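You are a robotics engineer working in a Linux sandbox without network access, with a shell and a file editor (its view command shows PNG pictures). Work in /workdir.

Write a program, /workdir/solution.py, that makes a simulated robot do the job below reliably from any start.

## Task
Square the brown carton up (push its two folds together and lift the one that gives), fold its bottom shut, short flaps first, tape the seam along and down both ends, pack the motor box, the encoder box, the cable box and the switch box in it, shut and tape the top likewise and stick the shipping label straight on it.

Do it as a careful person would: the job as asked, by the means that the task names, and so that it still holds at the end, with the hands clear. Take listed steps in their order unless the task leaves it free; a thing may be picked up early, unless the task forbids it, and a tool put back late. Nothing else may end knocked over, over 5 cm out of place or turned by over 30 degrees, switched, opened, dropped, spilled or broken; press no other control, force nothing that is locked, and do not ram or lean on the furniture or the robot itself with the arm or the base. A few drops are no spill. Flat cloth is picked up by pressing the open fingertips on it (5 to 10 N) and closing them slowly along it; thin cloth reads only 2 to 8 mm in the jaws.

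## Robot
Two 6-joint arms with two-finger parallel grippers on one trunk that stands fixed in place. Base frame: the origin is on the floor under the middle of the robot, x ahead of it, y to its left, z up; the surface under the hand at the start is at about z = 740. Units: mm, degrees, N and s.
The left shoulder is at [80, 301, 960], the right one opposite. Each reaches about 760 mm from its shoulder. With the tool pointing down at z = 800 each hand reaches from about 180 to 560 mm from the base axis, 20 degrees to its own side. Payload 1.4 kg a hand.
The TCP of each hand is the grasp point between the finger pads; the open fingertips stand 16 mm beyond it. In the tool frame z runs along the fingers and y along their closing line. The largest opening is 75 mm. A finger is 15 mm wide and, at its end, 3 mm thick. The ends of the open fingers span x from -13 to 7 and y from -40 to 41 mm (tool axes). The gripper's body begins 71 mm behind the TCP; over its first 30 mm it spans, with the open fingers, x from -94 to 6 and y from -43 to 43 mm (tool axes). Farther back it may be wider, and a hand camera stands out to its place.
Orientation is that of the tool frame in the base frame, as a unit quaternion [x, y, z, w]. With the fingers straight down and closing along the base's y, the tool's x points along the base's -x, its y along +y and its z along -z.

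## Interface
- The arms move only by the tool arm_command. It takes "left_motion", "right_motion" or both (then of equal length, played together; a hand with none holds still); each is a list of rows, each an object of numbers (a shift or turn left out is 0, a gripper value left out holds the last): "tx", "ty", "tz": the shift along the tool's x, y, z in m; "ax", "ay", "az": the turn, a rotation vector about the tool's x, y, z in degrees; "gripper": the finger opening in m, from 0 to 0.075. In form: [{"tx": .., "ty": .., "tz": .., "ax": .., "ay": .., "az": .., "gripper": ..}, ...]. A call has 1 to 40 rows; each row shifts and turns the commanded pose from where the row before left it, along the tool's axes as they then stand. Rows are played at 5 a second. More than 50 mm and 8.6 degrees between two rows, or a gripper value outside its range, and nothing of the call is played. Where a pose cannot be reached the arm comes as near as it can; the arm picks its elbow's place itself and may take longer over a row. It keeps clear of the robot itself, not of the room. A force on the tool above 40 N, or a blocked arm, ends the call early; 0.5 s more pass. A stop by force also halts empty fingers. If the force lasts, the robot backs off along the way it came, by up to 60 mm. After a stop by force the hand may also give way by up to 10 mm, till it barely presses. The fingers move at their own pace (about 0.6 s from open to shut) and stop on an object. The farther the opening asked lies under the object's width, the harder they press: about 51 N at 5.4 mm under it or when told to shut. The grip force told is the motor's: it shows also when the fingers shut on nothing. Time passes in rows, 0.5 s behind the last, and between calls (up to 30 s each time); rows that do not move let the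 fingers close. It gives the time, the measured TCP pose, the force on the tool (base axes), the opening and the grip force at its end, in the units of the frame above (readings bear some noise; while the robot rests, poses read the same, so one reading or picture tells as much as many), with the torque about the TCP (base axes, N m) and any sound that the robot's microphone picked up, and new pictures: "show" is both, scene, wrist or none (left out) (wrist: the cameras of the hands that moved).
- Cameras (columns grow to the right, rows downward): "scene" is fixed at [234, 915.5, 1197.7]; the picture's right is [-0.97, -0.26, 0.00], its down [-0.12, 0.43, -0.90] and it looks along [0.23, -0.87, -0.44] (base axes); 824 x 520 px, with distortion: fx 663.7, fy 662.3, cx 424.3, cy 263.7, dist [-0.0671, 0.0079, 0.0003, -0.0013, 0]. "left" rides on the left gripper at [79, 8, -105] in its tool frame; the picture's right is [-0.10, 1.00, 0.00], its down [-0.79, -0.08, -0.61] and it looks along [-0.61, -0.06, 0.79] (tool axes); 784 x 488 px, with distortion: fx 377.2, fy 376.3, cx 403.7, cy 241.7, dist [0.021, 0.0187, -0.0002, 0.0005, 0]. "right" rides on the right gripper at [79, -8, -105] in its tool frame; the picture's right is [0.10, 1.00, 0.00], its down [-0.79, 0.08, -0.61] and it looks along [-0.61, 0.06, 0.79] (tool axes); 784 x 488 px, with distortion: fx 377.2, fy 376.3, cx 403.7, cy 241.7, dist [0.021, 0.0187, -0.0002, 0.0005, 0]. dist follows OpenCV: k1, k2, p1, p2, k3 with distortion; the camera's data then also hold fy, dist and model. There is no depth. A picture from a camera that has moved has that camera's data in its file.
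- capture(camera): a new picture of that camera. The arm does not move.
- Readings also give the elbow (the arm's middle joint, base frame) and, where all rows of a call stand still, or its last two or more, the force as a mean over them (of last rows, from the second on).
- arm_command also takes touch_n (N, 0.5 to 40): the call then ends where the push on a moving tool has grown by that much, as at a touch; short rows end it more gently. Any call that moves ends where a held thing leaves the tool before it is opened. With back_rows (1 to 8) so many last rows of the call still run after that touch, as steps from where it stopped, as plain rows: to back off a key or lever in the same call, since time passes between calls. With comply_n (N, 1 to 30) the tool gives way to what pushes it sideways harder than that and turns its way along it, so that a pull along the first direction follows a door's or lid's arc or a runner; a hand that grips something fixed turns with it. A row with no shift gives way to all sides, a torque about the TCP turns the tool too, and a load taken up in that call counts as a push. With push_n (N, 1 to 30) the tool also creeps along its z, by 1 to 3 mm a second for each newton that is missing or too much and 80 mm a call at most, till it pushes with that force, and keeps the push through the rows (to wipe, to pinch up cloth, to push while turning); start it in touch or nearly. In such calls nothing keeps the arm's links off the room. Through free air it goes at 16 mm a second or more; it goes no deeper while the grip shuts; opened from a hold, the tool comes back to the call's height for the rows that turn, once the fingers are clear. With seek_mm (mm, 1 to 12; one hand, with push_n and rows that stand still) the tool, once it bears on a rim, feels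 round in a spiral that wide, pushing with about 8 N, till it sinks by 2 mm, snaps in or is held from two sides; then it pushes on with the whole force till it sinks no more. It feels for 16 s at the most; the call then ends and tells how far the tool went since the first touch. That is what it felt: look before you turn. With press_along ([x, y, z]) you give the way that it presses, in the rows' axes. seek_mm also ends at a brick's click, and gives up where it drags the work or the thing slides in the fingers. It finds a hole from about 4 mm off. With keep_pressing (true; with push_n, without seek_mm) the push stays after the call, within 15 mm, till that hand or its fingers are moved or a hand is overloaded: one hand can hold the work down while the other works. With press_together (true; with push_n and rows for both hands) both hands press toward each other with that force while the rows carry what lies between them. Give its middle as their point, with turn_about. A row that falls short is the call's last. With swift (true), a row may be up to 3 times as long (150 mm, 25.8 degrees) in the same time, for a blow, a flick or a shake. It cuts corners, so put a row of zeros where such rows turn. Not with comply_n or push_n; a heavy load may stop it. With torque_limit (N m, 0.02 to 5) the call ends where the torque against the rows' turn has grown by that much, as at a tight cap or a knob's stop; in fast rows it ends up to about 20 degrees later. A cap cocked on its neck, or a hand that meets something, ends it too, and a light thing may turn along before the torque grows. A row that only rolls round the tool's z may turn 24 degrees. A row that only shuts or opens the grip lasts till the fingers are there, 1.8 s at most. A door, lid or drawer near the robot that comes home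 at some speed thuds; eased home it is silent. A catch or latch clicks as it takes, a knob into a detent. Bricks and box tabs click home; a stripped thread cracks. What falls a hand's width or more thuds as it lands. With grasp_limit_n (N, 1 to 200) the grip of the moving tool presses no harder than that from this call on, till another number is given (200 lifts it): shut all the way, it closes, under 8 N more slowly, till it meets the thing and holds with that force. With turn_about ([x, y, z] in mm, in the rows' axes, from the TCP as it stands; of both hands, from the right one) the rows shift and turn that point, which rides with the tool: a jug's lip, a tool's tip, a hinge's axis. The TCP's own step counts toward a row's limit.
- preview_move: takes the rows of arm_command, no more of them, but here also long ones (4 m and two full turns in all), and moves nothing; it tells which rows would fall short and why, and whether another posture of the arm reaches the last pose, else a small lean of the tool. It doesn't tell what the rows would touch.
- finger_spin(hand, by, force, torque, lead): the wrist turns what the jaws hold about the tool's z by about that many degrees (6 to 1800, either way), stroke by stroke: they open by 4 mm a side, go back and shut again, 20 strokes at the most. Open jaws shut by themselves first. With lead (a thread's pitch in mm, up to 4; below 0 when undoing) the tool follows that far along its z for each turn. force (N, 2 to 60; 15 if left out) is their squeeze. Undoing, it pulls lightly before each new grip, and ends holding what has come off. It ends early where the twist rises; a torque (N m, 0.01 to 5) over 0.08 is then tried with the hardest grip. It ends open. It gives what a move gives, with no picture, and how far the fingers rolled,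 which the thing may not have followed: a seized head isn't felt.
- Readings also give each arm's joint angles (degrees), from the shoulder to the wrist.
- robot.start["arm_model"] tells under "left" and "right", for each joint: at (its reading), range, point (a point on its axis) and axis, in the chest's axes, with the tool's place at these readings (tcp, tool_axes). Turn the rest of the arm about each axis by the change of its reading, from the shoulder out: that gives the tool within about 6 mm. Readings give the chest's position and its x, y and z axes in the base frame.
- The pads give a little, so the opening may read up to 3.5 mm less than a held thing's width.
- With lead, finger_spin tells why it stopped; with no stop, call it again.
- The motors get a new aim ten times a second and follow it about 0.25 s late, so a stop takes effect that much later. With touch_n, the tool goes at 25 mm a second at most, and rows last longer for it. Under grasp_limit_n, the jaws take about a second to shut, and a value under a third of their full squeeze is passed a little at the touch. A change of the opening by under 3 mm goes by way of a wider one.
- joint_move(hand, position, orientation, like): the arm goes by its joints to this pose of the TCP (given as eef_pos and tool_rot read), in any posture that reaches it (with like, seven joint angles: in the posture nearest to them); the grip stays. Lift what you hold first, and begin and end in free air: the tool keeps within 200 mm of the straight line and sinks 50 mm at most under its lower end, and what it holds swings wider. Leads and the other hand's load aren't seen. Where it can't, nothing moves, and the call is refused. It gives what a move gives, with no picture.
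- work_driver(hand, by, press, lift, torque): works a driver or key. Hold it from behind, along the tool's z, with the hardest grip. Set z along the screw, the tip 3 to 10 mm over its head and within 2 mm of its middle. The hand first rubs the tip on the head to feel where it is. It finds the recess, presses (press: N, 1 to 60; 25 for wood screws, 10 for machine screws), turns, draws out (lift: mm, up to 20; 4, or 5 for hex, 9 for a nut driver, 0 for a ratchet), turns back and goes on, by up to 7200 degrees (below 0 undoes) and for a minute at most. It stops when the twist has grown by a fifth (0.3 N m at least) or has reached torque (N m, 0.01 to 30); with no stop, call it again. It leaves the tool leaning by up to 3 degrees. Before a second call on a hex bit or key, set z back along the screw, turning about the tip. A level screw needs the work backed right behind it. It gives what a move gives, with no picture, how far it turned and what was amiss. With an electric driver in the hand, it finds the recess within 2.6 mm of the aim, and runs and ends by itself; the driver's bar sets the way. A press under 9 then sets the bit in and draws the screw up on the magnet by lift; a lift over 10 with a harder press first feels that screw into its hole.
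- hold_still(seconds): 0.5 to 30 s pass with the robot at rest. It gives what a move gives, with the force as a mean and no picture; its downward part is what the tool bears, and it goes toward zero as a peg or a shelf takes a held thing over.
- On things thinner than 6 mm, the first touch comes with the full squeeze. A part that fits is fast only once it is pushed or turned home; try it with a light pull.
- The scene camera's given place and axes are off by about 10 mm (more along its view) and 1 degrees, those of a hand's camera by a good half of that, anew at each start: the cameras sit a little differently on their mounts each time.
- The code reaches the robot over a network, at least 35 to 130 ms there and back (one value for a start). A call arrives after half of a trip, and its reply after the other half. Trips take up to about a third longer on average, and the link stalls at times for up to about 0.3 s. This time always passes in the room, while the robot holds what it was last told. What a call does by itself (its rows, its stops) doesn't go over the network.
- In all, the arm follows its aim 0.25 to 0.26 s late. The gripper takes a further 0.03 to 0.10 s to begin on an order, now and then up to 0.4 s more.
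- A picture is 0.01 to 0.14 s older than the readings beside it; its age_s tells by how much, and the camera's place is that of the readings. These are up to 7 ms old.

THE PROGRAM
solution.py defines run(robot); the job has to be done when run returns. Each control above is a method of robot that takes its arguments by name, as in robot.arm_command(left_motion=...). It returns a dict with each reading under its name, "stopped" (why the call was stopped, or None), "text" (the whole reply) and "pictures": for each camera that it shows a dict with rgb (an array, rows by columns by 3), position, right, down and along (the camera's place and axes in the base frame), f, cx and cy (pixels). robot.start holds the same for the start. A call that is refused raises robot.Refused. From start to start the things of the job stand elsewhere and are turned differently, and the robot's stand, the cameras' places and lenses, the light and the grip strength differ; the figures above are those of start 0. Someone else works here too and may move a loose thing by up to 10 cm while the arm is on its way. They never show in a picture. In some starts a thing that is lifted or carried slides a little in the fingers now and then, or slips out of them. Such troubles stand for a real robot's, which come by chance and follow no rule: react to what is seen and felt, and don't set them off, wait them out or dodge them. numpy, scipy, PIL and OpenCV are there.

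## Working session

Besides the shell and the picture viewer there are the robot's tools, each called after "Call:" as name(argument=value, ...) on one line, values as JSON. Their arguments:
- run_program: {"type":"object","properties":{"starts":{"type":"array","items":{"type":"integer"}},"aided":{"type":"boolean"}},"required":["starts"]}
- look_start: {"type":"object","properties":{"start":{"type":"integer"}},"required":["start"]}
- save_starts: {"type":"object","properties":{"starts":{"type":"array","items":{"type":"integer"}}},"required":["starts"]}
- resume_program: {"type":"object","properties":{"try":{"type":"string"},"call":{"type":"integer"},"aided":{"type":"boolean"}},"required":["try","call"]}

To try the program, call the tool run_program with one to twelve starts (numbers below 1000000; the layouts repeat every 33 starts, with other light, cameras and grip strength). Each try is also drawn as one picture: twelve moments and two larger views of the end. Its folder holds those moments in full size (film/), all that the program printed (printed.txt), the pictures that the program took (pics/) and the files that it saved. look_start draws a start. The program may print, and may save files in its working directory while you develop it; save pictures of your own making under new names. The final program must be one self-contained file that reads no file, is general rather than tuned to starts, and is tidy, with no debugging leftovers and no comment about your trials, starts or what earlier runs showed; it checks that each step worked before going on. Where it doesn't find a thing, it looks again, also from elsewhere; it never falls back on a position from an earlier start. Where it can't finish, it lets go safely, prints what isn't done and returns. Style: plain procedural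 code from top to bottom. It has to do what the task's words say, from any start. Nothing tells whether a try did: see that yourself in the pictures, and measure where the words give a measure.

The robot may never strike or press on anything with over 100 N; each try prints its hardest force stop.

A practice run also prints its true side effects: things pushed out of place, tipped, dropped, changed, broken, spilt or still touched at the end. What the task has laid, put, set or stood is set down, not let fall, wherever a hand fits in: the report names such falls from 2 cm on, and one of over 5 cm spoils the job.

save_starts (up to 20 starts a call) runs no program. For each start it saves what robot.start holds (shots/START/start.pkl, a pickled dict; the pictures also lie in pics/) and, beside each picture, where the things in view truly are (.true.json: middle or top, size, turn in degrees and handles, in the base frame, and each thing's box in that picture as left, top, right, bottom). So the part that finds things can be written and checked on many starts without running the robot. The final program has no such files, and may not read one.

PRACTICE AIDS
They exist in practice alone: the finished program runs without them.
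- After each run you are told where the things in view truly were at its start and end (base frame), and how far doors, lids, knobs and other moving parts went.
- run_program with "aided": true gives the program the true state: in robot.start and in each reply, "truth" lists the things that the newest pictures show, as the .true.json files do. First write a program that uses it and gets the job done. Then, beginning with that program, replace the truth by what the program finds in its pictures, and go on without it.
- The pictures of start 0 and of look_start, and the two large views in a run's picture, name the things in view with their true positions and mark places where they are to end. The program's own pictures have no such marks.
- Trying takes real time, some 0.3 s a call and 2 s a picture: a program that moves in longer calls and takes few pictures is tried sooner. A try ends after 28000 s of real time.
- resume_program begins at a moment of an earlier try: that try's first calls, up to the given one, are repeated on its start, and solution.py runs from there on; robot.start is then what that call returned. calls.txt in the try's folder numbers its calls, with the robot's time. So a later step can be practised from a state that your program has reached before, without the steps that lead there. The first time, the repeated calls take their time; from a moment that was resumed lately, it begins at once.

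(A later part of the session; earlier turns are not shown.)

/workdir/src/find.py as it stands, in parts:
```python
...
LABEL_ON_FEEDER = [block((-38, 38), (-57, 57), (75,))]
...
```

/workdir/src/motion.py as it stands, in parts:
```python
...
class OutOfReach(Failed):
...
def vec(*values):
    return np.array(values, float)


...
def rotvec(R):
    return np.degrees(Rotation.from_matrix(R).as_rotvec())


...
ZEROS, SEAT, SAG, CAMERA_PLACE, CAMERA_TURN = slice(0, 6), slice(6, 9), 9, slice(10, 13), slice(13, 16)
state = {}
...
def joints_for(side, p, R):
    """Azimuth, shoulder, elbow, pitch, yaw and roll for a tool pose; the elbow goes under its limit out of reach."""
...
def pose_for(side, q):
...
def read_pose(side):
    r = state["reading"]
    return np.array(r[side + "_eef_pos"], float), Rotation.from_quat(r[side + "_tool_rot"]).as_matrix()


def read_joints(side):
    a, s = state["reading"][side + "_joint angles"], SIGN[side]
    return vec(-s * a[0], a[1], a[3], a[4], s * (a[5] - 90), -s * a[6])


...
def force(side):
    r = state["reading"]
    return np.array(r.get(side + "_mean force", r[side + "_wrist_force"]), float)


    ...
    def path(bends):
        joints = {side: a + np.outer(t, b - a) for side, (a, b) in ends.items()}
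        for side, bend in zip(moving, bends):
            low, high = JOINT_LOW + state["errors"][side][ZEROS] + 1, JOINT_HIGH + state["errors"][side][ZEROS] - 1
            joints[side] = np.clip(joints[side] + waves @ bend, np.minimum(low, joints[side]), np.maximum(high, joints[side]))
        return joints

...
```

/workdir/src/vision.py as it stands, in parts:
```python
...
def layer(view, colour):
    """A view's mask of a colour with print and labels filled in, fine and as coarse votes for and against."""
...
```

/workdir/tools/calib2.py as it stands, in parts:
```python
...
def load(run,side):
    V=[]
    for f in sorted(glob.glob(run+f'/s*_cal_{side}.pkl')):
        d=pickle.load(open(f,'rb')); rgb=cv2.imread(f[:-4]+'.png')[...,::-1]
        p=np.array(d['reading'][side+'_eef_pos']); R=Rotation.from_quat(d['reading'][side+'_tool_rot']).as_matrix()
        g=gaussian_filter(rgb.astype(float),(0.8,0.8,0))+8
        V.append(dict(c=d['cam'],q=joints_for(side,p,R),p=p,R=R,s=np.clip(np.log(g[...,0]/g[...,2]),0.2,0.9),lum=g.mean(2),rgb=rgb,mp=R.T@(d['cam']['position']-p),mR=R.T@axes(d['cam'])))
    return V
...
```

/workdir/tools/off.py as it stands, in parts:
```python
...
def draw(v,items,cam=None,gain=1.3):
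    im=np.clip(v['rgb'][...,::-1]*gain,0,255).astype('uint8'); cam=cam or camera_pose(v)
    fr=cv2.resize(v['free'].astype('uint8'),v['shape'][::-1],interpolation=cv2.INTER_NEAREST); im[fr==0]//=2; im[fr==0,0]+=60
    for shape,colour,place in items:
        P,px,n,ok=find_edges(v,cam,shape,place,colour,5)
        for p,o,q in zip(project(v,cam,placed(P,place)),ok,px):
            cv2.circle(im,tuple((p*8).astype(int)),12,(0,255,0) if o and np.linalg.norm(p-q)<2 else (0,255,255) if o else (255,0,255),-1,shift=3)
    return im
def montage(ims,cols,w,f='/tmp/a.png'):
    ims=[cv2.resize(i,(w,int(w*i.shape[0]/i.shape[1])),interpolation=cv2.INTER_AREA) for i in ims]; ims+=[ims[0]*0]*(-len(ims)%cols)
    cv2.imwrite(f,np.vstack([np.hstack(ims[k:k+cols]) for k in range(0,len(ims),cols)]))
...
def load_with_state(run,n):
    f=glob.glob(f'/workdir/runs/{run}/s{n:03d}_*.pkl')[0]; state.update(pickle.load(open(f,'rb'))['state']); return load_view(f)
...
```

View /tmp/m.png

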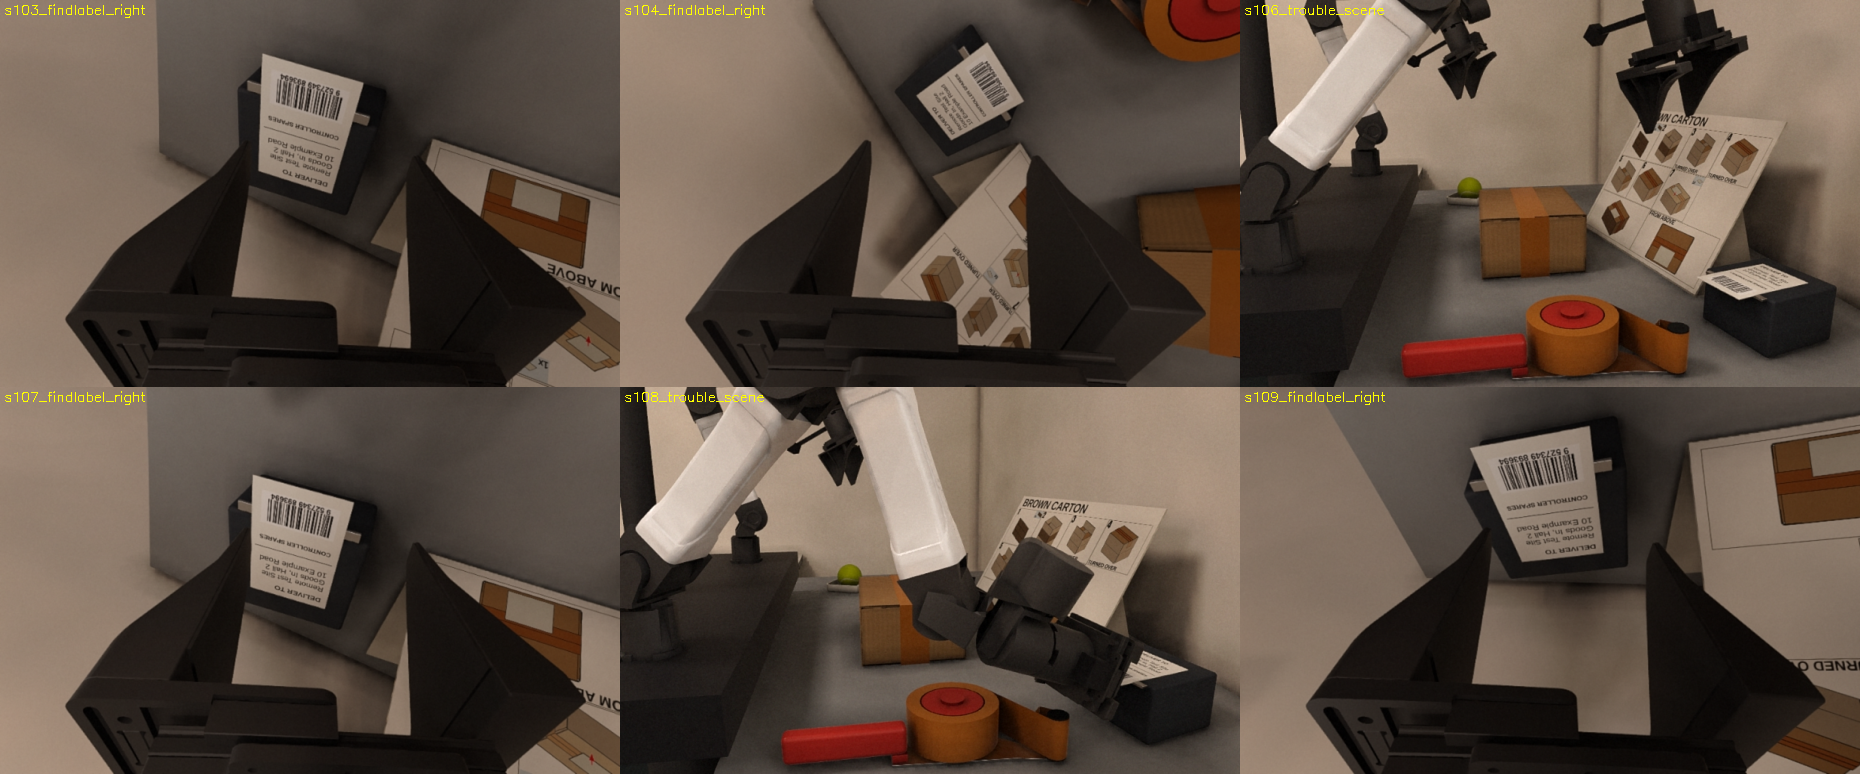

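```bash
cd /workdir && cat src/vision.py | sed -n 1,400p
```

```text
# ---------------------------------------------------------------- pictures
# A view is a picture of a hand's camera, split by colour, together with the arm's readings at that moment.

COLOURS = {
    "card": lambda r, b, light: (r - b > 0.44) & (r > 0.1) & (r < 0.75) & (b < -0.8 * r),
    "orange": lambda r, b, light: (r > 0.42) & (b < -0.5 * r) & (b > -1.25 * r),
    "red": lambda r, b, light: (r > 0.35) & (b > -0.35 * r),
    "gun red": lambda r, b, light: (r > 0.35) & (b > -0.35 * r),
    "blue": lambda r, b, light: (r < -0.18) & (b > 0.24),
    "green": lambda r, b, light: (r < -0.33) & (b < -0.15),
    "yellow": lambda r, b, light: (r < 0.15) & (b < -1.2),
    "white": lambda r, b, light: (light > 1.4) & (abs(r) < 0.2) & (abs(b) < 0.25),
    "dark": lambda r, b, light: light < 0.65,
    "grey": lambda r, b, light: (light > 0.55) & (light < 1.4) & (abs(r) < 0.05) & (abs(b) < 0.07)}
BOX_COLOUR = {"motor box": "blue", "encoder box": "green", "cable box": "orange", "switch box": "red"}
COARSE = 4
FINGER_CORNERS = np.array([(-14, -1, 17), (8, -1, 17), (-14, 4, 17), (8, 4, 17), (-38, -1, -8), (-80, -1, -60), (-80, 24, -60),
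                           (8, -1, -72), (8, 25, -66)], float)


def mount_of(side, errors):
    place, axes = state["mount"][side]
    return place + errors[CAMERA_PLACE], from_rotvec(errors[CAMERA_TURN]) @ axes


def camera_pose(view, errors=None):
    """Where the camera of a view truly was, given its arm's errors."""
    side, q = view["side"], view["joints"][view["side"]]
    errors = state["errors"][side] if errors is None else errors
    key = errors.tobytes()
    if view.get("errors") != key:
        (p, R), (place, axes) = pose_for(side, q + unread(q, errors)), mount_of(side, errors)
        view.update(errors=key, camera=(p + errors[SEAT] - state["errors"][side][SEAT] + R @ place, R @ axes))
    return view["camera"]


def project(view, camera, points):
    f, fy, cx, cy, k1, k2 = view["lens"]
    q = (points - camera[0]) @ camera[1]
    xy = q[:, :2] / np.maximum(q[:, 2:], 15)
    square = np.minimum((xy * xy).sum(1, keepdims=True), 2.0)
    return xy * (1 + k1 * square + k2 * square ** 2) * (f, fy) + (cx, cy)


def rays(view, camera, pixels):
    f, fy, cx, cy, k1, k2 = view["lens"]
    xy = (pixels - vec(cx, cy)) / (f, fy)
    square = (xy * xy).sum(-1, keepdims=True)
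    d = np.concatenate([xy / (1 + k1 * square + k2 * square ** 2), np.ones_like(square)], -1) @ camera[1].T
    return d / np.linalg.norm(d, axis=-1, keepdims=True)


def at_height(view, pixels, height):
    """The points at a height that pixels of a view show."""
    camera = camera_pose(view)
    d = rays(view, camera, pixels)
    return camera[0] + d * (height - camera[0][2]) / np.minimum(d[..., 2:], -0.02)


def unhidden(view):
    """The part of a view, coarsely, that the robot's own arms do not cover."""
    rows, columns = view["shape"]
    pixels = COARSE * (np.dstack(np.meshgrid(np.arange(columns // COARSE), np.arange(rows // COARSE))) + 0.5)
    camera = camera_pose(view)
    d, fingers = rays(view, camera, pixels), np.zeros(pixels.shape[:2], np.uint8)
    mount = mount_of(view["side"], state["errors"][view["side"]])
    for mirror in (vec(1, 1, 1), vec(1, -1, 1)):
        corners = project(view, mount, (FINGER_CORNERS + view["widths"][view["side"]] / 2 * Y) * mirror)
        cv2.fillConvexPoly(fingers, cv2.convexHull((corners / COARSE).astype(np.int32)), 1)
    free = cv2.dilate(fingers, np.ones((5, 5), np.uint8)) == 0
    for side in SIDES:
        q = view["joints"][side]
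        balls, radii = body(side, (q + unread(q, state["errors"][side]))[None], vec(view["widths"][side]))
        first = 2 * len(FINGER_BALLS) if side == view["side"] else 0
        balls, radii = balls[0, first:] - camera[0], radii[first:] + (0 if side == view["side"] else 12)
        distances = np.linalg.norm(balls, axis=1)
        apart = distances > radii + 25
        free &= (d @ (balls[apart] / distances[apart, None]).T < np.sqrt(1 - (radii / distances)[apart] ** 2)).all(-1)
    return free


def snapshot(side):
    shot = picture(side)
    place, axes = state["mount"][side]
    R = camera_axes(shot) @ axes.T
    q = joints_for(side, shot["position"] - R @ place + state["errors"][side][SEAT], R)
    view = {"side": side, "shape": shot["rgb"].shape[:2], "masks": {}, "widths": {hand: opening(hand) for hand in SIDES},
            "joints": {side: q, OTHER[side]: read_joints(OTHER[side])},
            "lens": (shot["f"], shot.get("fy", shot["f"]), shot["cx"], shot["cy"], *shot.get("dist", (0, 0))[:2])}
    view["free"] = unhidden(view)
    rgb = cv2.GaussianBlur(shot["rgb"].astype(np.float32), (0, 0), 0.9) + 6
    hues = np.dstack([np.log(rgb[..., 0] / rgb[..., 1]), np.log(rgb[..., 2] / rgb[..., 1]), rgb.mean(2)])
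    rows, columns = np.nonzero(view["free"])
    middling = (abs(at_height(view, COARSE * np.column_stack([columns, rows]), TABLE) - vec(450, 50, 0))[:, :2] < (170, 430)).all(1)
    samples = hues[COARSE * rows[middling], COARSE * columns[middling]]
    samples = samples[(abs(samples[:, 0] - 0.05) < 0.17) & (abs(samples[:, 1] + 0.1) < 0.22) & (samples[:, 2] > 65)]
    if len(samples) > 400:
        state["greys"][side].append(np.median(samples, axis=0))
    grey = np.median(state["greys"][side] or [(0.05, -0.1, 105)], axis=0)
    r, b, light = hues[..., 0] - grey[0], hues[..., 1] - grey[1], hues[..., 2] / grey[2]
    view.update(warmth=(r - b).astype(np.float16), light=np.log(light).astype(np.float16))
    for colour, test in COLOURS.items():
        view["masks"][colour] = (test(r, b, light) & ((rgb.max(2) > 26) | (colour == "dark"))).astype(np.uint8)
    return view


def outlines(mask, least=40):
    contours = cv2.findContours(cv2.morphologyEx(mask, cv2.MORPH_CLOSE, np.ones((5, 5), np.uint8)), cv2.RETR_LIST, cv2.CHAIN_APPROX_SIMPLE)[0]
    return [cv2.convexHull(contour)[:, 0] for contour in contours if -cv2.contourArea(contour, True) > least]


def blobs(view, colour):
    """The convex outlines of the patches of a colour, together with the white labels printed on them."""
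    if (colour, "blobs") not in view:
        hulls = outlines(view["masks"][colour])
        if colour == "white":
            hulls = [hull for hull in hulls if hull.min() > 1 and (hull.max(0) < vec(*view["shape"][::-1]) - 2).all()]
        elif colour in BOX_COLOUR.values() and hulls:
            mask = np.zeros(view["shape"], np.uint8)
            for hull in hulls:
                cv2.fillConvexPoly(mask, hull, 1)
                for label in blobs(view, "white"):
                    touching = sum(cv2.pointPolygonTest(hull, point.tolist(), True) > -4 for point in label.astype(float))
                    if touching > 1 and cv2.contourArea(label) < 3 * cv2.contourArea(hull):
                        cv2.fillConvexPoly(mask, label, 1)
            hulls = outlines(mask)
        view[colour, "blobs"] = hulls
    return view[colour, "blobs"]


def layer(view, colour):
    """A view's mask of a colour with print and labels filled in, fine and as coarse votes for and against."""
    if (colour, "layer") not in view:
        mask = view["masks"][colour].copy()
        for hull in blobs(view, colour) if colour not in ("card", "grey") else ():
            cv2.fillConvexPoly(mask, hull, 255)
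        mask = 255 * np.minimum(mask, 1)
        view[colour, "layer"] = cv2.GaussianBlur(mask, (0, 0), 1.0), cv2.resize(mask, view["free"].shape[::-1], interpolation=cv2.INTER_AREA)
    fine, coarse = view[colour, "layer"]
    return fine, (coarse / np.float32(127.5) - 1) * view["free"]


# ---------------------------------------------------------------- fitting shapes to views
# A shape is a list of convex parts, each given by its corners; a place is its x, y and yaw on the table.

def block(x, y, z):
    return np.array([(a, b, c) for a in x for b in y for c in z], float)


def disc(x, y, radius, heights):
    return np.array([(x + radius * np.cos(a), y + radius * np.sin(a), z) for a in np.arange(20) * np.pi / 10 for z in heights])


def placed(points, place):
    c, s = np.cos(np.radians(place[2])), np.sin(np.radians(place[2]))
    return points @ np.array([(c, s, 0), (-s, c, 0), (0, 0, 1)]) + (place[0], place[1], TABLE + (place[3] if len(place) > 3 else 0))


def silhouette(view, camera, shape, place, scale):
    mask = np.zeros((view["shape"][0] // scale, view["shape"][1] // scale), np.uint8)
    for part in shape:
        points = placed(part, place)
        if ((points - camera[0]) @ camera[1][:, 2]).max() > 40:
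            pixels = np.clip((project(view, camera, points) + 0.5) / scale - 0.5, -1500, 1500)
            cv2.fillConvexPoly(mask, cv2.convexHull(np.round(8 * pixels).astype(np.int32)), 1, shift=3)
    return mask


def search(views, shape, colour, starts, steps=(16, 8, 4)):
    """Places near the starts, best first, where the shape covers most of its colour and has least of it around."""
    cameras, worths = [camera_pose(view) for view in views], [layer(view, colour)[1] for view in views]
    size = np.linalg.norm(np.concatenate(shape)[:, :2], axis=1).max()

    def votes(place):
        total = 0.0
        for view, camera, worth in zip(views, cameras, worths):
            mask = silhouette(view, camera, shape, place, COARSE)
            x, y, w, h = cv2.boundingRect(mask)
            near = np.s_[max(y - 3, 0):y + h + 3, max(x - 3, 0):x + w + 3]
            around = cv2.dilate(mask[near], np.ones((7, 7), np.uint8)) > mask[near]
            total += worth[near][mask[near] > 0].sum() - 0.7 * np.maximum(worth[near][around], 0).sum()
        return total

    best = sorted(((votes(place), *place) for place in starts), reverse=True)[:10]
    for step in steps:
        for k, (score, *place) in enumerate(best):
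            for _ in range(12):
                trials = [place + sign * step * way for sign in (1, -1) for way in (X, Y, 70 / size * Z)]
                trial = max((votes(trial), *trial) for trial in trials)
                if trial[0] <= score:
                    break
                score, *place = best[k] = trial
        best.sort(reverse=True)
        best = [one for k, one in enumerate(best) if all(np.abs(np.subtract(one, other)[1:]).max() > 2 * step for other in best[:k])][:5]
    return [vec(*place) for _, *place in best]


def find_edges(view, camera, shape, place, colour, reach):
    """Points on the shape's outline, with the nearest edge of its colour across it: points, pixels, normals, found."""
    points, tangents, middles = [], [], []
    for part in shape:
        corners = placed(part, place) - camera[0]
        q = corners @ tool(corners.mean(0), camera[1][:, 0])
        ring = part[cv2.convexHull((500 * q[:, :2] / np.maximum(q[:, 2:], 5)).astype(np.float32), returnPoints=False)[:, 0]]
        for a, b in zip(ring, np.roll(ring, 1, axis=0)):
            count = max(1, int(400 * np.linalg.norm(b - a) / np.linalg.norm(corners.mean(0)) / 9))
            points += [a + (k + 0.5) / count * (b - a) for k in range(count)]
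            tangents += [(b - a) / (np.linalg.norm(b - a) + 1e-9)] * count
            middles += [part.mean(0)] * count
    points, tangents, middles = np.array(points), np.array(tangents), np.array(middles)
    pixels, along, inward = (project(view, camera, placed(points + step, place)) for step in (0, tangents, (middles - points) / 100))
    normals = (along - pixels)[:, ::-1] * (1, -1)
    normals *= -np.sign((normals * (inward - pixels)).sum(1, keepdims=True)) / (np.linalg.norm(normals, axis=1, keepdims=True) + 1e-9)
    steps = np.arange(-reach - 2, reach + 2.1, 0.5)
    lines = (pixels[:, None] + steps[:, None] * normals[:, None]).astype(np.float32)

    def along_lines(image, scale=1, outside=0):
        return cv2.remap(image.astype(np.float32), (lines + 0.5) / scale - 0.5, None, cv2.INTER_LINEAR, borderValue=outside)

    seen = along_lines(view["free"], COARSE) > 0.99
    profile = along_lines(layer(view, colour)[0]) / 255
    falls = (profile[:, :-8] - profile[:, 8:]) * seen[:, :-8] * seen[:, 8:]
    nearest = (falls * (1 - 0.4 * abs(steps[4:-4]) / reach)).argmax(1)
    weights = np.maximum(falls - 0.3, 0) * (abs(np.arange(falls.shape[1]) - nearest[:, None]) <= 5)
    shift = weights @ steps[4:-4] / (weights.sum(1) + 1e-9)
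    middle = len(steps) // 2
    outline = (seen[:, middle - 6] & seen[:, middle + 6] & ((placed(points, place) - camera[0]) @ camera[1][:, 2] > 40)
               & (along_lines(silhouette(view, camera, shape, place, 1))[:, middle + 7] < 0.5))
    found = falls[np.arange(len(points)), nearest] > 0.6
    return points[outline], (pixels + shift[:, None] * normals)[outline], normals[outline], found[outline]


def adjust(sights, guess, spreads, unpack, reaches, more_misses=lambda x: ()):
    """Fit unknowns so that outlines fall on edges; returns them, their uncertainty and the share of outline that fits.

    sights are (view, shape, colour); unpack turns the unknowns into a camera pose and a place for each of them."""
    def misses(x, edges):
        return np.concatenate([((project(view, camera, placed(points[found], place)) - pixels[found]) * normals[found]).sum(1)
                               for (view, _, _), (camera, place), (points, pixels, normals, found) in zip(sights, unpack(x), edges)]
                              + [more_misses(x)])

    x, spreads = np.array(guess, float), np.array(spreads, float)
    for reach in reaches:
        edges = [find_edges(view, camera, shape, place, colour, reach)
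                 for (view, shape, colour), (camera, place) in zip(sights, unpack(x))]
        miss = misses(x, edges)
        on_outline = np.arange(len(miss)) < len(miss) - len(more_misses(x))
        slopes = np.column_stack([(misses(x + 0.01 * step, edges) - miss) / 0.01 for step in np.eye(len(x))])
        for tolerance in max(reach / 6, 1.0) * vec(4, 2, 1, 1):
            weights = np.where(on_outline, 1 / (1 + (miss / tolerance) ** 2) / 6, 1)
            information = slopes.T @ (weights[:, None] * slopes) + np.diag(spreads ** -2)
            x = x - np.linalg.solve(information, slopes.T @ (weights * miss) + (x - guess) / spreads ** 2)
            miss = misses(x, edges)
    fitting = (abs(miss[on_outline]) < 3.5).sum() / max(sum(len(found) for *_, found in edges), 12)
    return x, np.sqrt(np.diag(np.linalg.inv(information))), fitting


def refine(views, shape, colour, place, reaches=(14, 8, 5)):
    cameras = [camera_pose(view) for view in views]
    return adjust([(view, shape, colour) for view in views], place, (40, 40, 25, 6)[:len(place)],
                  lambda x: [(camera, x) for camera in cameras], reaches)


def showing(views, shape, place, most=6):
    """The views that show most of a shape at this place, and from steepest above."""
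    def worth(view):
        camera = camera_pose(view)
        steepness = unit(camera[0] - placed(np.concatenate(shape), place).mean(0))[2]
        return np.sqrt((silhouette(view, camera, shape, place, COARSE) * view["free"]).sum()) * max(steepness - 0.2, 0)

    ranked = sorted(((worth(view), k) for k, view in enumerate(views)), reverse=True)
    return [views[k] for value, k in ranked[:most] if value > 0.4 * ranked[0][0]]


def best_fit(views, shape, colour, starts, vague=3.0):
    """The share of a shape's outline that fits the views at its best place near the starts, and that place."""
    best = 0.0, None
    for place in search(views, shape, colour, starts)[:3]:
        best_views = showing(views, shape, place)
        if best_views and best[0] < 0.6:
            place, spread, fitting = refine(best_views, shape, colour, place)
            dev_fit(colour, place, spread, fitting, len(best_views))
            if fitting > best[0] and spread[:2].max() < vague:
                best = fitting, place
    return best


def locate(views, shape, colour, starts, least=0.55, vague=3.0):
    fitting, place = best_fit(views, shape, colour, starts, vague)
    return place if fitting > least else None


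def coverage(views, shape, place, colour, but=()):
    """The share of a shape's visible silhouette, apart from another shape's, that has a colour."""
    votes = np.concatenate([layer(view, colour)[1][view["free"] & (
        silhouette(view, camera_pose(view), shape, place, COARSE) > silhouette(view, camera_pose(view), but, place, COARSE))]
        for view in views])
    return (votes > 0).sum() / max(len(votes), 1)


def require_still_there(sides, shape, colour, middle, yaw, what):
    """Check from where the hands stand that a thing's outline is still where it was seen."""
    views, place = [snapshot(side) for side in sides], vec(*middle[:2], yaw)
    now, _, fitting = refine(views, shape, colour, place, (24, 14, 8))
    dev_note('still there', now - place, fitting, coverage(views, shape, place, colour))
    require(fitting > 0.4 and np.abs(now - place).max() < 14, f"the {what} is no longer where it was seen")


def spots_of(views, colour, height, least=300, most=20000):
    """Where the patches of a colour would lie if they were at a height; least and most bound their area in mm2."""
    spots = []
    for view in views:
        for hull in blobs(view, colour):
            spot = at_height(view, hull.mean(0), TABLE + height)
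            area = cv2.contourArea(hull) * (np.linalg.norm(spot - camera_pose(view)[0]) / view["lens"][0]) ** 2
            if least < area < most and 160 < spot[0] < 950 and abs(spot[1]) < 700:
                if all(np.linalg.norm(spot[:2] - other) > 15 for other in spots):
                    spots.append(spot[:2])
    return spots


def starts_at(spots, yaws, local=(0, 0)):
    """Places that put a point of a shape on each of the spots."""
    return [(*(spot - placed(vec(*local, 0), (0, 0, yaw))[:2]), yaw) for spot in spots for yaw in yaws]


def on_table(place):
    return vec(place[0], place[1], TABLE), place[2]


def around(middle, yaw, reach=100, step=50, turns=(0,)):
    return [(middle[0] + x, middle[1] + y, yaw + a) for x in range(-reach, reach + 1, step)
            for y in range(-reach, reach + 1, step) for a in turns]


# ---------------------------------------------------------------- looking

def look_pose(side, target, distance, azimuth, elevation, roll=0.0):
    """The tool pose from which the camera sees a target just beyond the fingers."""
    d = np.cos(np.radians(elevation)) * heading(azimuth) - np.sin(np.radians(elevation)) * Z
    return at(target - distance * d, turn(d, roll) @ tool(d, -Z) @ turn(Y, 26), state["mount"][side][0])


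def view_pose(side, target, distance, azimuth, elevation, roll=0):
    """The free pose for looking at a target that is nearest to the one wished for."""
    options = [(abs(more) / 6 + abs(aside) / 3 + abs(steeper) + abs(other - roll) / 5, distance + more, azimuth + aside, elevation + steeper, other)
               for more in (-100, -50, 0, 50, 120, 200) for aside in range(-60, 61, 15) for steeper in range(-32, 41, 8)
               for other in (0, 25, -25) if 26 < elevation + steeper < 87]
    for _, *option in sorted(options):
        pose = look_pose(side, target, *option)
        if margin(side, *pose) > 6:
            joints = {side: joints_for(side, *pose)[None], OTHER[side]: joints_for(OTHER[side], *measured(OTHER[side]))[None]}
            if gaps_along(joints, dict.fromkeys(SIDES, vec(75)), [side]).min() > 25:
                return pose
    raise Failed(f"the {side} hand has no room to look from")


def look_from(**poses):
    try:
        swing(grips={side: 75 for side in poses if not state["carried"][side]}, **poses)
    except OutOfReach:
        for side in poses:
            settle(side)
    if any(np.linalg.norm(measured(side)[0] - aim(side)[0]) > 6.5 for side in poses):
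        wait(0.7)
    return [snapshot(side) for side in poses]


def find(what, side, targets, distance, place_in):
    """Look at the targets, then at the first one from other sides, till place_in finds a place in the views."""
    views = []
    for target, more, aside, elevation in ([(targets[0], 0, 0, 62)] + [(target, 100, 0, 54) for target in targets[1:]]
                                           + [(targets[0], 100, aside, 54) for aside in (40, -40)]):
        views += look_from(**{side: view_pose(side, target, distance + more, bearing(target - SHOULDER[side]) + aside, elevation)})
        place = place_in(views)
        if place is not None:
            return place
    raise Failed(f"the {what} is nowhere to be seen")
```

```bash
cd /workdir && tail -12 tools/off.py; cat > /tmp/t22.py <<'EOF'
exec(open('/workdir/tools/off.py').read())
ims=[]
for n in (103,107,109):
    v=load_with_state('102_start52',n)
    print(n, read_joints('right'), state['errors']['right'], v['truth'].get('shipping label'))
    ims.append(draw(v,[(LABEL_ON_FEEDER,'white',vec(628,-349,-78))]))
    ims.append(cv2.cvtColor(layer(v,'white')[0].astype('uint8'),cv2.COLOR_GRAY2BGR))
montage(ims,2,700)
EOF
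python3 /tmp/t22.py
```

```text
    cam=camera_pose(v); px=project(v,cam,placed(np.concatenate(shape),place)); c=(px.min(0)+px.max(0))/2; h=max((px.max(0)-px.min(0)).max()*.65,20); k=size/(2*h)
    im=np.clip(v['rgb'][...,::-1]*gain,0,255).astype('uint8'); fr=cv2.resize(v['free'].astype('uint8'),v['shape'][::-1],interpolation=cv2.INTER_NEAREST); im[fr==0]//=2; im[fr==0,0]+=60
    M=np.array([[k,0,-k*(c[0]-h)],[0,k,-k*(c[1]-h)]]); im=cv2.warpAffine(im,M,(size,size),flags=cv2.INTER_LINEAR); m=cv2.warpAffine(layer(v,colour)[0],M,(size,size))/255
    cv2.drawContours(im,cv2.findContours((m>.5).astype('uint8'),cv2.RETR_LIST,cv2.CHAIN_APPROX_NONE)[0],-1,(255,255,0),1)
    P,q,n,ok=find_edges(v,cam,shape,place,colour,5)
    for p,o,e in zip(project(v,cam,placed(P,place)) if len(P) else [],ok,q):
        cv2.circle(im,tuple((M@np.r_[p,1]*8).astype(int)),12,(0,255,0) if o and np.linalg.norm(p-e)<3 else (0,255,255) if o else (255,0,255),-1,shift=3)
    cv2.putText(im,os.path.basename(v['file'])[1:3]+v['side'][0],(2,12),0,.4,(255,255,255),1)
    return im
def load_with_state(run,n):
    f=glob.glob(f'/workdir/runs/{run}/s{n:03d}_*.pkl')[0]; state.update(pickle.load(open(f,'rb'))['state']); return load_view(f)
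dev_fit=lambda *a:None
103 [  2.   56.3  29.2  76.3 -11.1 -13.9] [ 0.3 -0.2  0.5  3.6 -1.  -2.1 19.7  1.5 -1.1 -0.5 -3.4 -6.8 -2.4 -0.3  0.1 -0.3] {'name': 'shipping label', 'centre': [628.0, -349.0, 815.0], 'size': [76.0, 114.0, 0.0], 'yaw': -78.0, 'tilt': 0, 'foot_top_z': [814.0, 816.0]}
107 [  1.6  53.4  37.4  73.  -10.8 -13.7] [ 0.3 -0.2  0.5  3.6 -1.  -2.1 19.7  1.5 -1.1 -0.5 -3.4 -6.8 -2.4 -0.3  0.1 -0.3] {'name': 'shipping label', 'centre': [628.0, -349.0, 815.0], 'size': [76.0, 114.0, 0.0], 'yaw': -78.0, 'tilt': 0, 'foot_top_z': [814.0, 816.0]}
109 [-4.6 51.2 42.  63.8  1.2  2.3] [ 0.3 -0.2  0.5  3.6 -1.  -2.1 19.7  1.5 -1.1 -0.5 -3.4 -6.8 -2.4 -0.3  0.1 -0.3] {'name': 'shipping label', 'centre': [629.0, -349.0, 815.0], 'size': [76.0, 114.0, 0.0], 'yaw': -78.0, 'tilt': 0, 'foot_top_z': [814.0, 816.0]}
```

View /tmp/a.png

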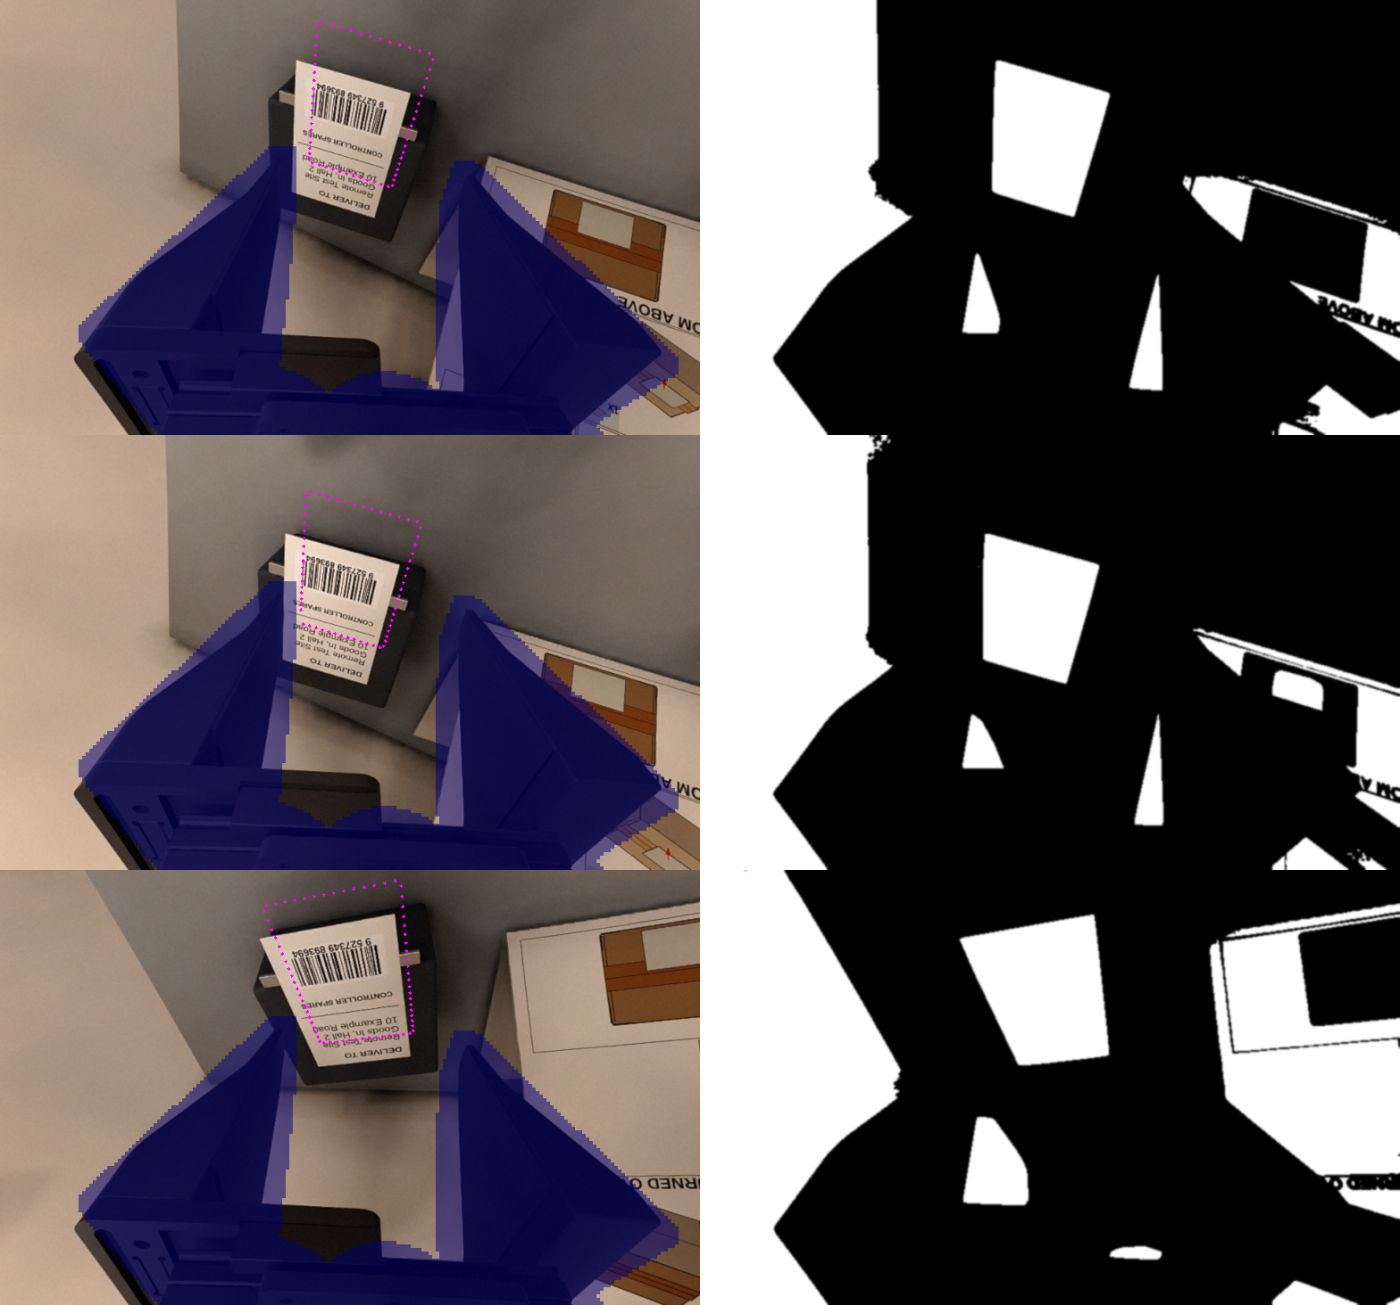

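```bash
cd /workdir && cat > /tmp/t22.py <<'EOF'
exec(open('/workdir/tools/off.py').read())
np.set_printoptions(precision=1,suppress=True)
for f in sorted(glob.glob('/workdir/runs/102_start52/s*_right.pkl')):
    n=int(os.path.basename(f)[1:4])
    if n<98: continue
    v=load_with_state('102_start52',n)
    q=read_joints('right'); p,R=pose_for('right',q); rp,rR=read_pose('right')
    print(n, q, state['reading']['right_joint angles'], 'view', v['joints']['right']-q, 'fk', p-state['errors']['right'][SEAT]-rp, rotvec(R.T@rR), 'F', force('right'))
EOF
python3 /tmp/t22.py; grep 'calibration' runs/102_start*/log.txt | cut -c1-330
```

```text
98 [-10.5  -1.3 105.6  69.1   1.2   2.1] [-10.5, -1.3, 0.0, 105.6, 69.1, 88.8, 2.1] view [ 0.   0.   0.1  0.  -0.1 -0. ] fk [0.1 0.1 0.2] [0. 0. 0.] F [1.2 0.7 0.8]
99 [-21.1  18.8 108.9  50.5  -8.4 -72.4] [-21.1, 18.8, 0.0, 108.9, 50.5, 98.4, -72.4] view [-0.1  0.  -0.1 -0.  -0.  -0.2] fk [ 0.3  0.3 -0.1] [ 0.   0.1 -0.1] F [0.  1.  0.1]
100 [ -8.6  -2.1 107.4  69.    0.7   2.7] [-8.6, -2.1, 0.0, 107.4, 69.0, 89.3, 2.7] view [ 0.  -0.1  0.  -0.  -0.   0. ] fk [0.  0.2 0.1] [-0.   0.   0.1] F [-2.3 -0.4 -2.7]
102 [ 39.  -20.4 108.6  64.1   0.9 -44.9] [39.0, -20.4, 0.0, 108.6, 64.1, 89.1, -44.9] view [-0.2  0.  -0.  -0.2  0.2 -0.3] fk [-0.1 -0.3 -0.1] [-0.  -0.1  0.1] F [-1.8 -1.9 -3.7]
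103 [  2.   56.3  29.2  76.3 -11.1 -13.9] [2.0, 56.3, 0.0, 29.2, 76.3, 101.1, -13.9] view [-0.  -0.1  0.1 -0.1  0.  -0.1] fk [-0.1 -0.1 -0.2] [-0.1  0.1 -0. ] F [-7.4 -0.3 -2.4]
104 [ -8.5  32.1  54.6  73.7   1.  -62.8] [-8.5, 32.1, 0.0, 54.6, 73.7, 89.0, -62.8] view [-0.   0.  -0.4 -0.1  0.  -0. ] fk [ 0.3 -0.1 -0.3] [-0.  0. -0.] F [-0.9 -0.4  0.6]
105 [-1.6 35.2 48.9 75.   0.6 67.2] [-1.6, 35.2, 0.0, 48.9, 75.0, 89.4, 67.2] view [ 0.1  0.1 -0.2  0.1 -0.   0. ] fk [-0.1 -0.5 -0. ] [-0.1 -0.   0. ] F [ 0.6 -0.1  0.6]
107 [  1.6  53.4  37.4  73.  -10.8 -13.7] [1.6, 53.4, 0.0, 37.4, 73.0, 100.8, -13.7] view [ 0.  -0.2  0.6 -0.2 -0.1 -0. ] fk [-0.2 -0.3 -0.2] [ 0.1 -0.1  0. ] F [ 3.8 -0.2  0. ]
109 [-4.6 51.2 42.  63.8  1.2  2.3] [-4.6, 51.2, 0.0, 42.0, 63.8, 88.8, 2.3] view [ 0.1 -0.1  0.3 -0.1 -0.2  0. ] fk [-0.3 -0.3 -0. ] [0.  0.1 0. ] F [-6.9  0.  -2.4]
110 [ -8.3  44.1  35.6  79.8   1.5 -63. ] [-8.3, 44.1, 0.0, 35.6, 79.8, 88.5, -63.0] view [-0.   0.2 -0.3  0.1 -0.  -0.1] fk [0.1 0.1 0.1] [-0. -0.  0.] F [7.1 0.  1.9]
111 [ 3.  31.4 60.9 61.9 -6.2 69.3] [3.0, 31.4, 0.0, 60.9, 61.9, 96.2, 69.3] view [ 0.1  0.1 -0.1  0.  -0.  -0. ] fk [-0.3 -0.1  0.1] [-0.   0.  -0.1] F [2.6 0.5 0.2]
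113 [-4.4 52.  40.  65.   1.1  2.4] [-4.4, 52.0, 0.0, 40.0, 65.0, 88.9, 2.4] view [-0.  -0.1  0.3 -0.1 -0.  -0. ] fk [ 0.1  0.4 -0. ] [-0.  0. -0.] F [-7.9  0.  -2.1]
114 [ -8.2  43.2  37.4  78.9   1.3 -62.6] [-8.2, 43.2, 0.0, 37.4, 78.9, 88.7, -62.6] view [-0.  -0.   0.1 -0.1  0.1 -0.1] fk [-0.2 -0.3 -0.2] [ 0.  -0.1 -0.1] F [-1.7  0.6 -1.3]
115 [ 3.1 31.8 60.1 62.5 -6.3 69.4] [3.1, 31.8, 0.0, 60.1, 62.5, 96.3, 69.4] view [ 0.1  0.1 -0.1  0.1  0.   0.1] fk [-0.   0.1  0.4] [0.1 0.1 0. ] F [-3.6 -0.8 -0.8]
runs/102_start35/log.txt:   FIT calibration [ 423.1   37.5 -104.7   -0.1   -0.2    0.7    2.8   -1.4    0.5    0.1    2.6    1.3   -0.5    4.7    0.6   -1.7    0.7   -0.9    0.3    0.1   -0.1    0.5    1.4    0.9   -0.4   -0.    -2.6   -0.
runs/102_start36/log.txt:   FIT calibration [277.6 -13.2 -67.8   0.    0.3   0.1  -1.4   0.3   3.2  -0.4   1.7   0.1  -0.3   2.4  -4.9   2.   -0.4  -0.5  -0.3  -0.3   0.   -0.3  -0.1  -0.7  -4.6   0.4  -1.6  -2.9  -0.3  12.8  -3.7  -1.5   0.1
runs/102_start39/log.txt:   FIT calibration [492.9 -33.8 -94.2  -0.1  -0.6   1.2   3.1  -0.2   0.6  -0.3   2.5   0.3  -0.6   5.6   0.7  -7.4   0.1  -0.7   0.2  -0.1  -0.8   0.3   2.9   0.4  -3.1   0.4  -2.5   0.2  -0.7   0.5  -1.9  -8.9   0.2
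runs/102_start43/log.txt:   FIT calibration [369.3  57.4 -91.3  -0.    0.1  -0.3   2.7   0.6   4.8  -0.2   0.5  -0.4  -0.4   6.4  -6.2   2.3   0.3  -0.7   0.2  -0.1  -0.5   0.5   0.5   1.2   2.3   0.2  -0.5  -2.6  -0.5  -4.9  -2.7  -0.6  -0.4
runs/102_start45/log.txt:   FIT calibration [387.9 -23.4 -90.    0.3  -0.5  -0.3  -5.4  -1.2  -0.6   0.6   2.3  -2.5  -0.2   2.8   4.4  -8.4  -0.3  -0.2  -0.1   0.1  -0.1   0.4   1.9   0.9  -2.3  -0.6  -2.3  -1.   -0.6  13.2   0.   -9.   -0.5
runs/102_start49/log.txt:   FIT calibration [434.   32.8 -84.2  -0.1   0.4   0.3   3.3   0.5   0.1   0.    2.9   2.   -0.6  -0.9   5.6  -5.6  -0.3  -0.3  -0.4   0.1   0.2   1.   -1.4   0.3  -0.9  -0.   -2.9   1.4  -0.5  10.5  -2.2  -4.5  -0.1
runs/102_start50/log.txt:   FIT calibration [287.2 -42.6 -78.    0.   -0.1   0.7  -1.7   1.2  -1.2  -0.3   0.5  -0.2  -0.2  -5.8   2.4   6.7   0.4  -0.5  -0.4  -0.2   0.2   0.9  -2.7   1.1   0.8   0.3  -0.5   0.6  -0.1  -1.5  -3.   -6.    0.2
runs/102_start52/log.txt:   FIT calibration [356.4 -80.4 -90.1  -0.3  -0.5   0.5   3.1   0.4   0.8   0.1   1.8  -1.8  -0.2   1.6  -2.7  -3.2   0.1  -0.2   0.5   0.3  -0.2   0.5   3.6  -1.   -2.1  -0.1  -1.8   1.3  -0.5  -3.4  -6.8  -2.4  -0.3
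runs/102_start57/log.txt:   FIT calibration [ 370.2   87.7 -118.6    0.7   -0.2    0.5    2.7   -2.6   -3.6    1.6   -0.3   -2.5    0.    -3.3    6.3   -0.3    0.2    0.    -0.4    0.2   -0.6    0.8    1.7   -0.4   -2.    -1.6    0.3   -0.8
runs/102_start58/log.txt:   FIT calibration [318.1  29.5 -91.1  -0.2  -0.8   0.7   1.5   0.8   0.5  -0.5   1.1  -2.   -0.3  -5.5   0.9   1.2   0.1  -0.4   0.2  -0.1  -0.5   0.7  -0.5   1.8  -0.4   0.5  -1.1  -1.6  -0.3   2.3   1.8  -4.9   0.2
runs/102_start60/log.txt:   FIT calibration [347.7 -56.6 -85.5  -0.3  -0.   -0.2  -1.1   0.9  -0.7  -0.2   2.3  -0.7  -0.3  10.2   1.2  -2.3  -0.   -0.2  -0.1   0.3  -0.2   0.1  -1.2  -0.7   1.4   0.1  -2.3   2.   -0.4  -2.4   4.7  -4.5  -0.2
runs/102_start62/log.txt:   FIT calibration [ 363.5 -115.8  -93.7   -0.     0.     0.5    0.2   -1.2    2.2    0.5    1.7    1.2   -0.2   -2.1    1.4    1.9   -0.3   -0.3    0.5    0.3   -1.     0.2    3.6   -0.8    0.8   -0.5   -1.7   -1.1
```

```bash
cd /workdir && cat > /tmp/t23.py <<'EOF'
exec(open('/workdir/tools/off.py').read())
np.set_printoptions(precision=1,suppress=True,linewidth=200)
with open('/workdir/runs/102_start52/states.pkl','rb') as fh:
    while True:
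        try: n,t,lp,rp,keep,lost,step,b=pickle.load(fh)
        except Exception: break
        if 376<=n<=422 and not b:
            state.update(keep); p,R=keep['sent']['right']
            print(n,t,np.array(rp),'read-sent',np.array(rp)-p,'q sent',joints_for('right',p+state['errors']['right'][SEAT],R), keep['load']['right'])
EOF
python3 /tmp/t23.py; sed -n 385,398p runs/102_start52/calls.txt | cut -c1-200; grep -h 'shipping label\|label' runs/102_start52/*.json 2>/dev/null | head -2 | cut -c1-200; for s in 35 50 58 62; do grep -A12 '^STEP 17' runs/102_start$s/log.txt | grep 'look_from\|FIT white' | cut -c1-150; grep -m1 'FIT white' runs/102_start$s/log.txt; done
```

```text
377 734.3 [ 503.  -194.9  857.7] read-sent [-28.9 -82.8  29.9] q sent [  7.5  59.2  62.5  44.2  54.3 -23.4] None
378 735.2 [ 534.1 -110.2  829.5] read-sent [2.2 1.9 1.7] q sent [  7.5  59.2  62.5  44.2  54.3 -23.4] None
379 738.2 [507.3 -94.4 827.2] read-sent [ 45.4 -22.6  -3.4] q sent [ 12.4  54.1  75.4  43.   59.4 -17.9] None
380 742.0 [ 373.8 -103.   838.1] read-sent [ 15.9 -28.6 -13.6] q sent [ 23.4  14.3 155.4 -49.8  20.5  48.3] None
381 743.4 [ 375.8 -133.1  835.3] read-sent [0.5 0.8 0.6] q sent [ 15.2  13.1 157.7 -47.4  17.   42.9] None
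382 749.3 [ 276.4 -161.2 1047.5] read-sent [-0.7 -0.4  1. ] q sent [ 39.3 -20.5 109.   63.6   0.5 -45.1] None
385 752.1 [ 276.5 -161.1 1047.8] read-sent [-0.6 -0.3  1.3] q sent [ 39.3 -20.5 109.   63.6   0.5 -45.1] None
386 754.8 [ 567.7 -323.1  947.1] read-sent [5.  2.7 7.8] q sent [  1.9  55.2  33.2  76.1 -11.2 -13.5] None
387 756.1 [ 573.3 -324.4  948.9] read-sent [10.6  1.4  9.6] q sent [  1.9  55.2  33.2  76.1 -11.2 -13.5] None
389 758.2 [ 512.5 -404.2 1024.1] read-sent [-0.2  2.6  1.5] q sent [ -9.   30.5  57.7  71.1   1.5 -63.1] None
391 763.3 [ 540.4 -270.6 1030.4] read-sent [0.9 0.4 1.7] q sent [-1.5 34.9 49.8 74.6  0.5 67.4] None
394 764.8 [ 551.9 -272.4 1070.7] read-sent [19.3 -1.7  6.7] q sent [-1.6 38.6 34.6 85.9  0.6 67.2] None
395 765.6 [ 555.7 -271.6 1073.2] read-sent [23.1 -0.9  9.2] q sent [-1.6 38.6 34.6 85.9  0.6 67.2] None
396 766.3 [ 555.8 -271.6 1073.3] read-sent [23.2 -0.9  9.3] q sent [-1.6 38.6 34.6 85.9  0.6 67.2] None
397 767.1 [ 555.8 -271.6 1073.3] read-sent [23.2 -0.9  9.3] q sent [-1.6 38.6 34.6 85.9  0.6 67.2] None
398 767.8 [ 555.8 -271.6 1073.3] read-sent [23.2 -0.9  9.3] q sent [-1.6 38.6 34.6 85.9  0.6 67.2] None
399 771.2 [ 288.1 -332.6 1050.6] read-sent [ 1.  -0.1  2.6] q sent [-14.  -21.7 107.7  69.7  16.3 -33.8] None
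400 772.0 [ 287.4 -333.1 1048.9] read-sent [ 0.3 -0.6  0.9] q sent [-14.  -21.7 107.7  69.7  16.3 -33.8] None
401 772.8 [ 287.3 -333.1 1048.9] read-sent [ 0.2 -0.6  0.9] q sent [-14.  -21.7 107.7  69.7  16.3 -33.8] None
402 775.2 [ 563.5 -327.1  936.1] read-sent [ 0.8 -1.3 -3.2] q sent [  1.9  55.2  33.2  76.1 -11.2 -13.5] None
404 780.5 [ 546.4 -374.   894.3] read-sent [ 1.1 -1.4 -4.8] q sent [-23.4  30.4 126.6 -43.1  33.   76. ] None
405 781.8 [ 555.6 -372.8  853.4] read-sent [-4.8 -3.4 12.1] q sent [-22.1  43.5 123.  -53.1  31.9  76.7] None
406 783.2 [ 556.5 -373.7  854.8] read-sent [-38.3 -12.   14.4] q sent [-19.4  47.1 114.9 -49.4  29.4  78.2] None
408 784.3 [ 538.1 -378.6  869.3] read-sent [ 3.9  2.  -4.8] q sent [-26.4  35.8 126.1 -46.3  39.5  75.6] None
409 785.4 [ 515.2 -384.3  925.6] read-sent [ 3.5  3.  -3. ] q sent [-28.9  22.8 128.9 -35.   41.7  74. ] None
410 786.6 [ 512.4 -381.9  984.7] read-sent [ 1.2  5.1 -4.3] q sent [-28.9  13.4 124.2 -20.8  41.7  74. ] None
411 787.4 [ 512.6 -381.5  984.9] read-sent [ 1.4  5.5 -4.1] q sent [-28.9  13.4 124.2 -20.8  41.7  74. ] None
412 788.1 [ 512.6 -381.4  984.9] read-sent [ 1.4  5.6 -4.1] q sent [-28.9  13.4 124.2 -20.8  41.7  74. ] None
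413 792.2 [ 289.1 -326.  1044.1] read-sent [ 2.   6.5 -3.9] q sent [-14.  -21.7 107.7  69.7  16.3 -33.8] None
414 793.0 [ 287.  -332.6 1046.9] read-sent [-0.1 -0.1 -1.1] q sent [-14.  -21.7 107.7  69.7  16.3 -33.8] None
415 793.8 [ 287.  -332.5 1046.9] read-sent [-0.1  0.  -1.1] q sent [-14.  -21.7 107.7  69.7  16.3 -33.8] None
416 796.0 [ 586.1 -336.7  933.3] read-sent [-0.3 -1.1 -3.8] q sent [-4.4 52.2 39.2 65.8  0.8  2.6] None
418 798.4 [ 549.4 -406.7 1019.3] read-sent [ 1.6 -0.3 -3.8] q sent [ -8.3  43.4  36.1  79.7   1.4 -62.8] None
420 803.3 [ 555.2 -251.  1009.1] read-sent [ 0.1 -0.9 -3.5] q sent [ 3.2 31.1 60.8 61.9 -6.4 69.6] None
385 752.1 s arm_command
386 754.8 s arm_command
387 756.1 s hold_still
388 756.1 s capture
389 758.2 s arm_command
390 758.3 s capture
391 763.3 s arm_command
392 763.3 s capture
393 763.8 s capture
394 764.8 s arm_command
395 765.6 s arm_command
396 766.3 s arm_command
397 767.1 s arm_command
398 767.8 s joint_move
#346 t=748.9 look_from R[ 605.2 -262.8  922.3] e[ 0.8 -0.2  6.9] F[-4.8  1.2 -1.8] w75.0 
#347 t=750.2 look_from L[ 291.9  333.6 1040.6] e[1.9 3.6 0.6] F[-0.2 -0.5  0.1] w74.9 R[ 605.3 -263.1  922.3] e[ 0.8 -0.5  6.9] F[-2.  -0.1 -0.6] w75.
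   FIT white [ 691.3 -269.3 -119.8] sd [0.5 0.4 0.6] share 0.98 views 1
   FIT white [ 692.4 -266.3 -119.8] sd [0.9 0.7 1. ] share 1.00 views 2
#444 t=878.0 look_from R[ 490.2 -359.4  936. ] e[-0.2  0.1  0.2] F[ 4.7 -0.4  1.6] w74.9 
   FIT white [ 544.6 -376.   -71.4] sd [0.4 0.4 0.5] share 0.73 views 1
   FIT white [ 545.  -376.9  -70.8] sd [0.8 0.7 1. ] share 0.90 views 3
#429 t=879.0 look_from R[ 566.4 -294.   929.4] e[-0.2  3.3  2.9] F[4.9 0.9 1.2] w75.0 
   FIT white [ 637.8 -308.5 -120.6] sd [0.4 0.4 0.6] share 1.00 views 1
   FIT white [ 639.6 -305.8 -119.4] sd [0.9 0.7 0.9] share 1.00 views 2
#365 t=757.3 look_from R[ 501.6 -364.   938.2] e[0.5 0.9 2.4] F[-6.8  0.1 -1.8] w74.9 
   FIT white [ 555.3 -379.7  -85.3] sd [0.4 1.  0.8] share 0.59 views 1
   FIT white [ 555.3 -381.9  -83.7] sd [0.8 0.7 1.1] share 0.81 views 4
```

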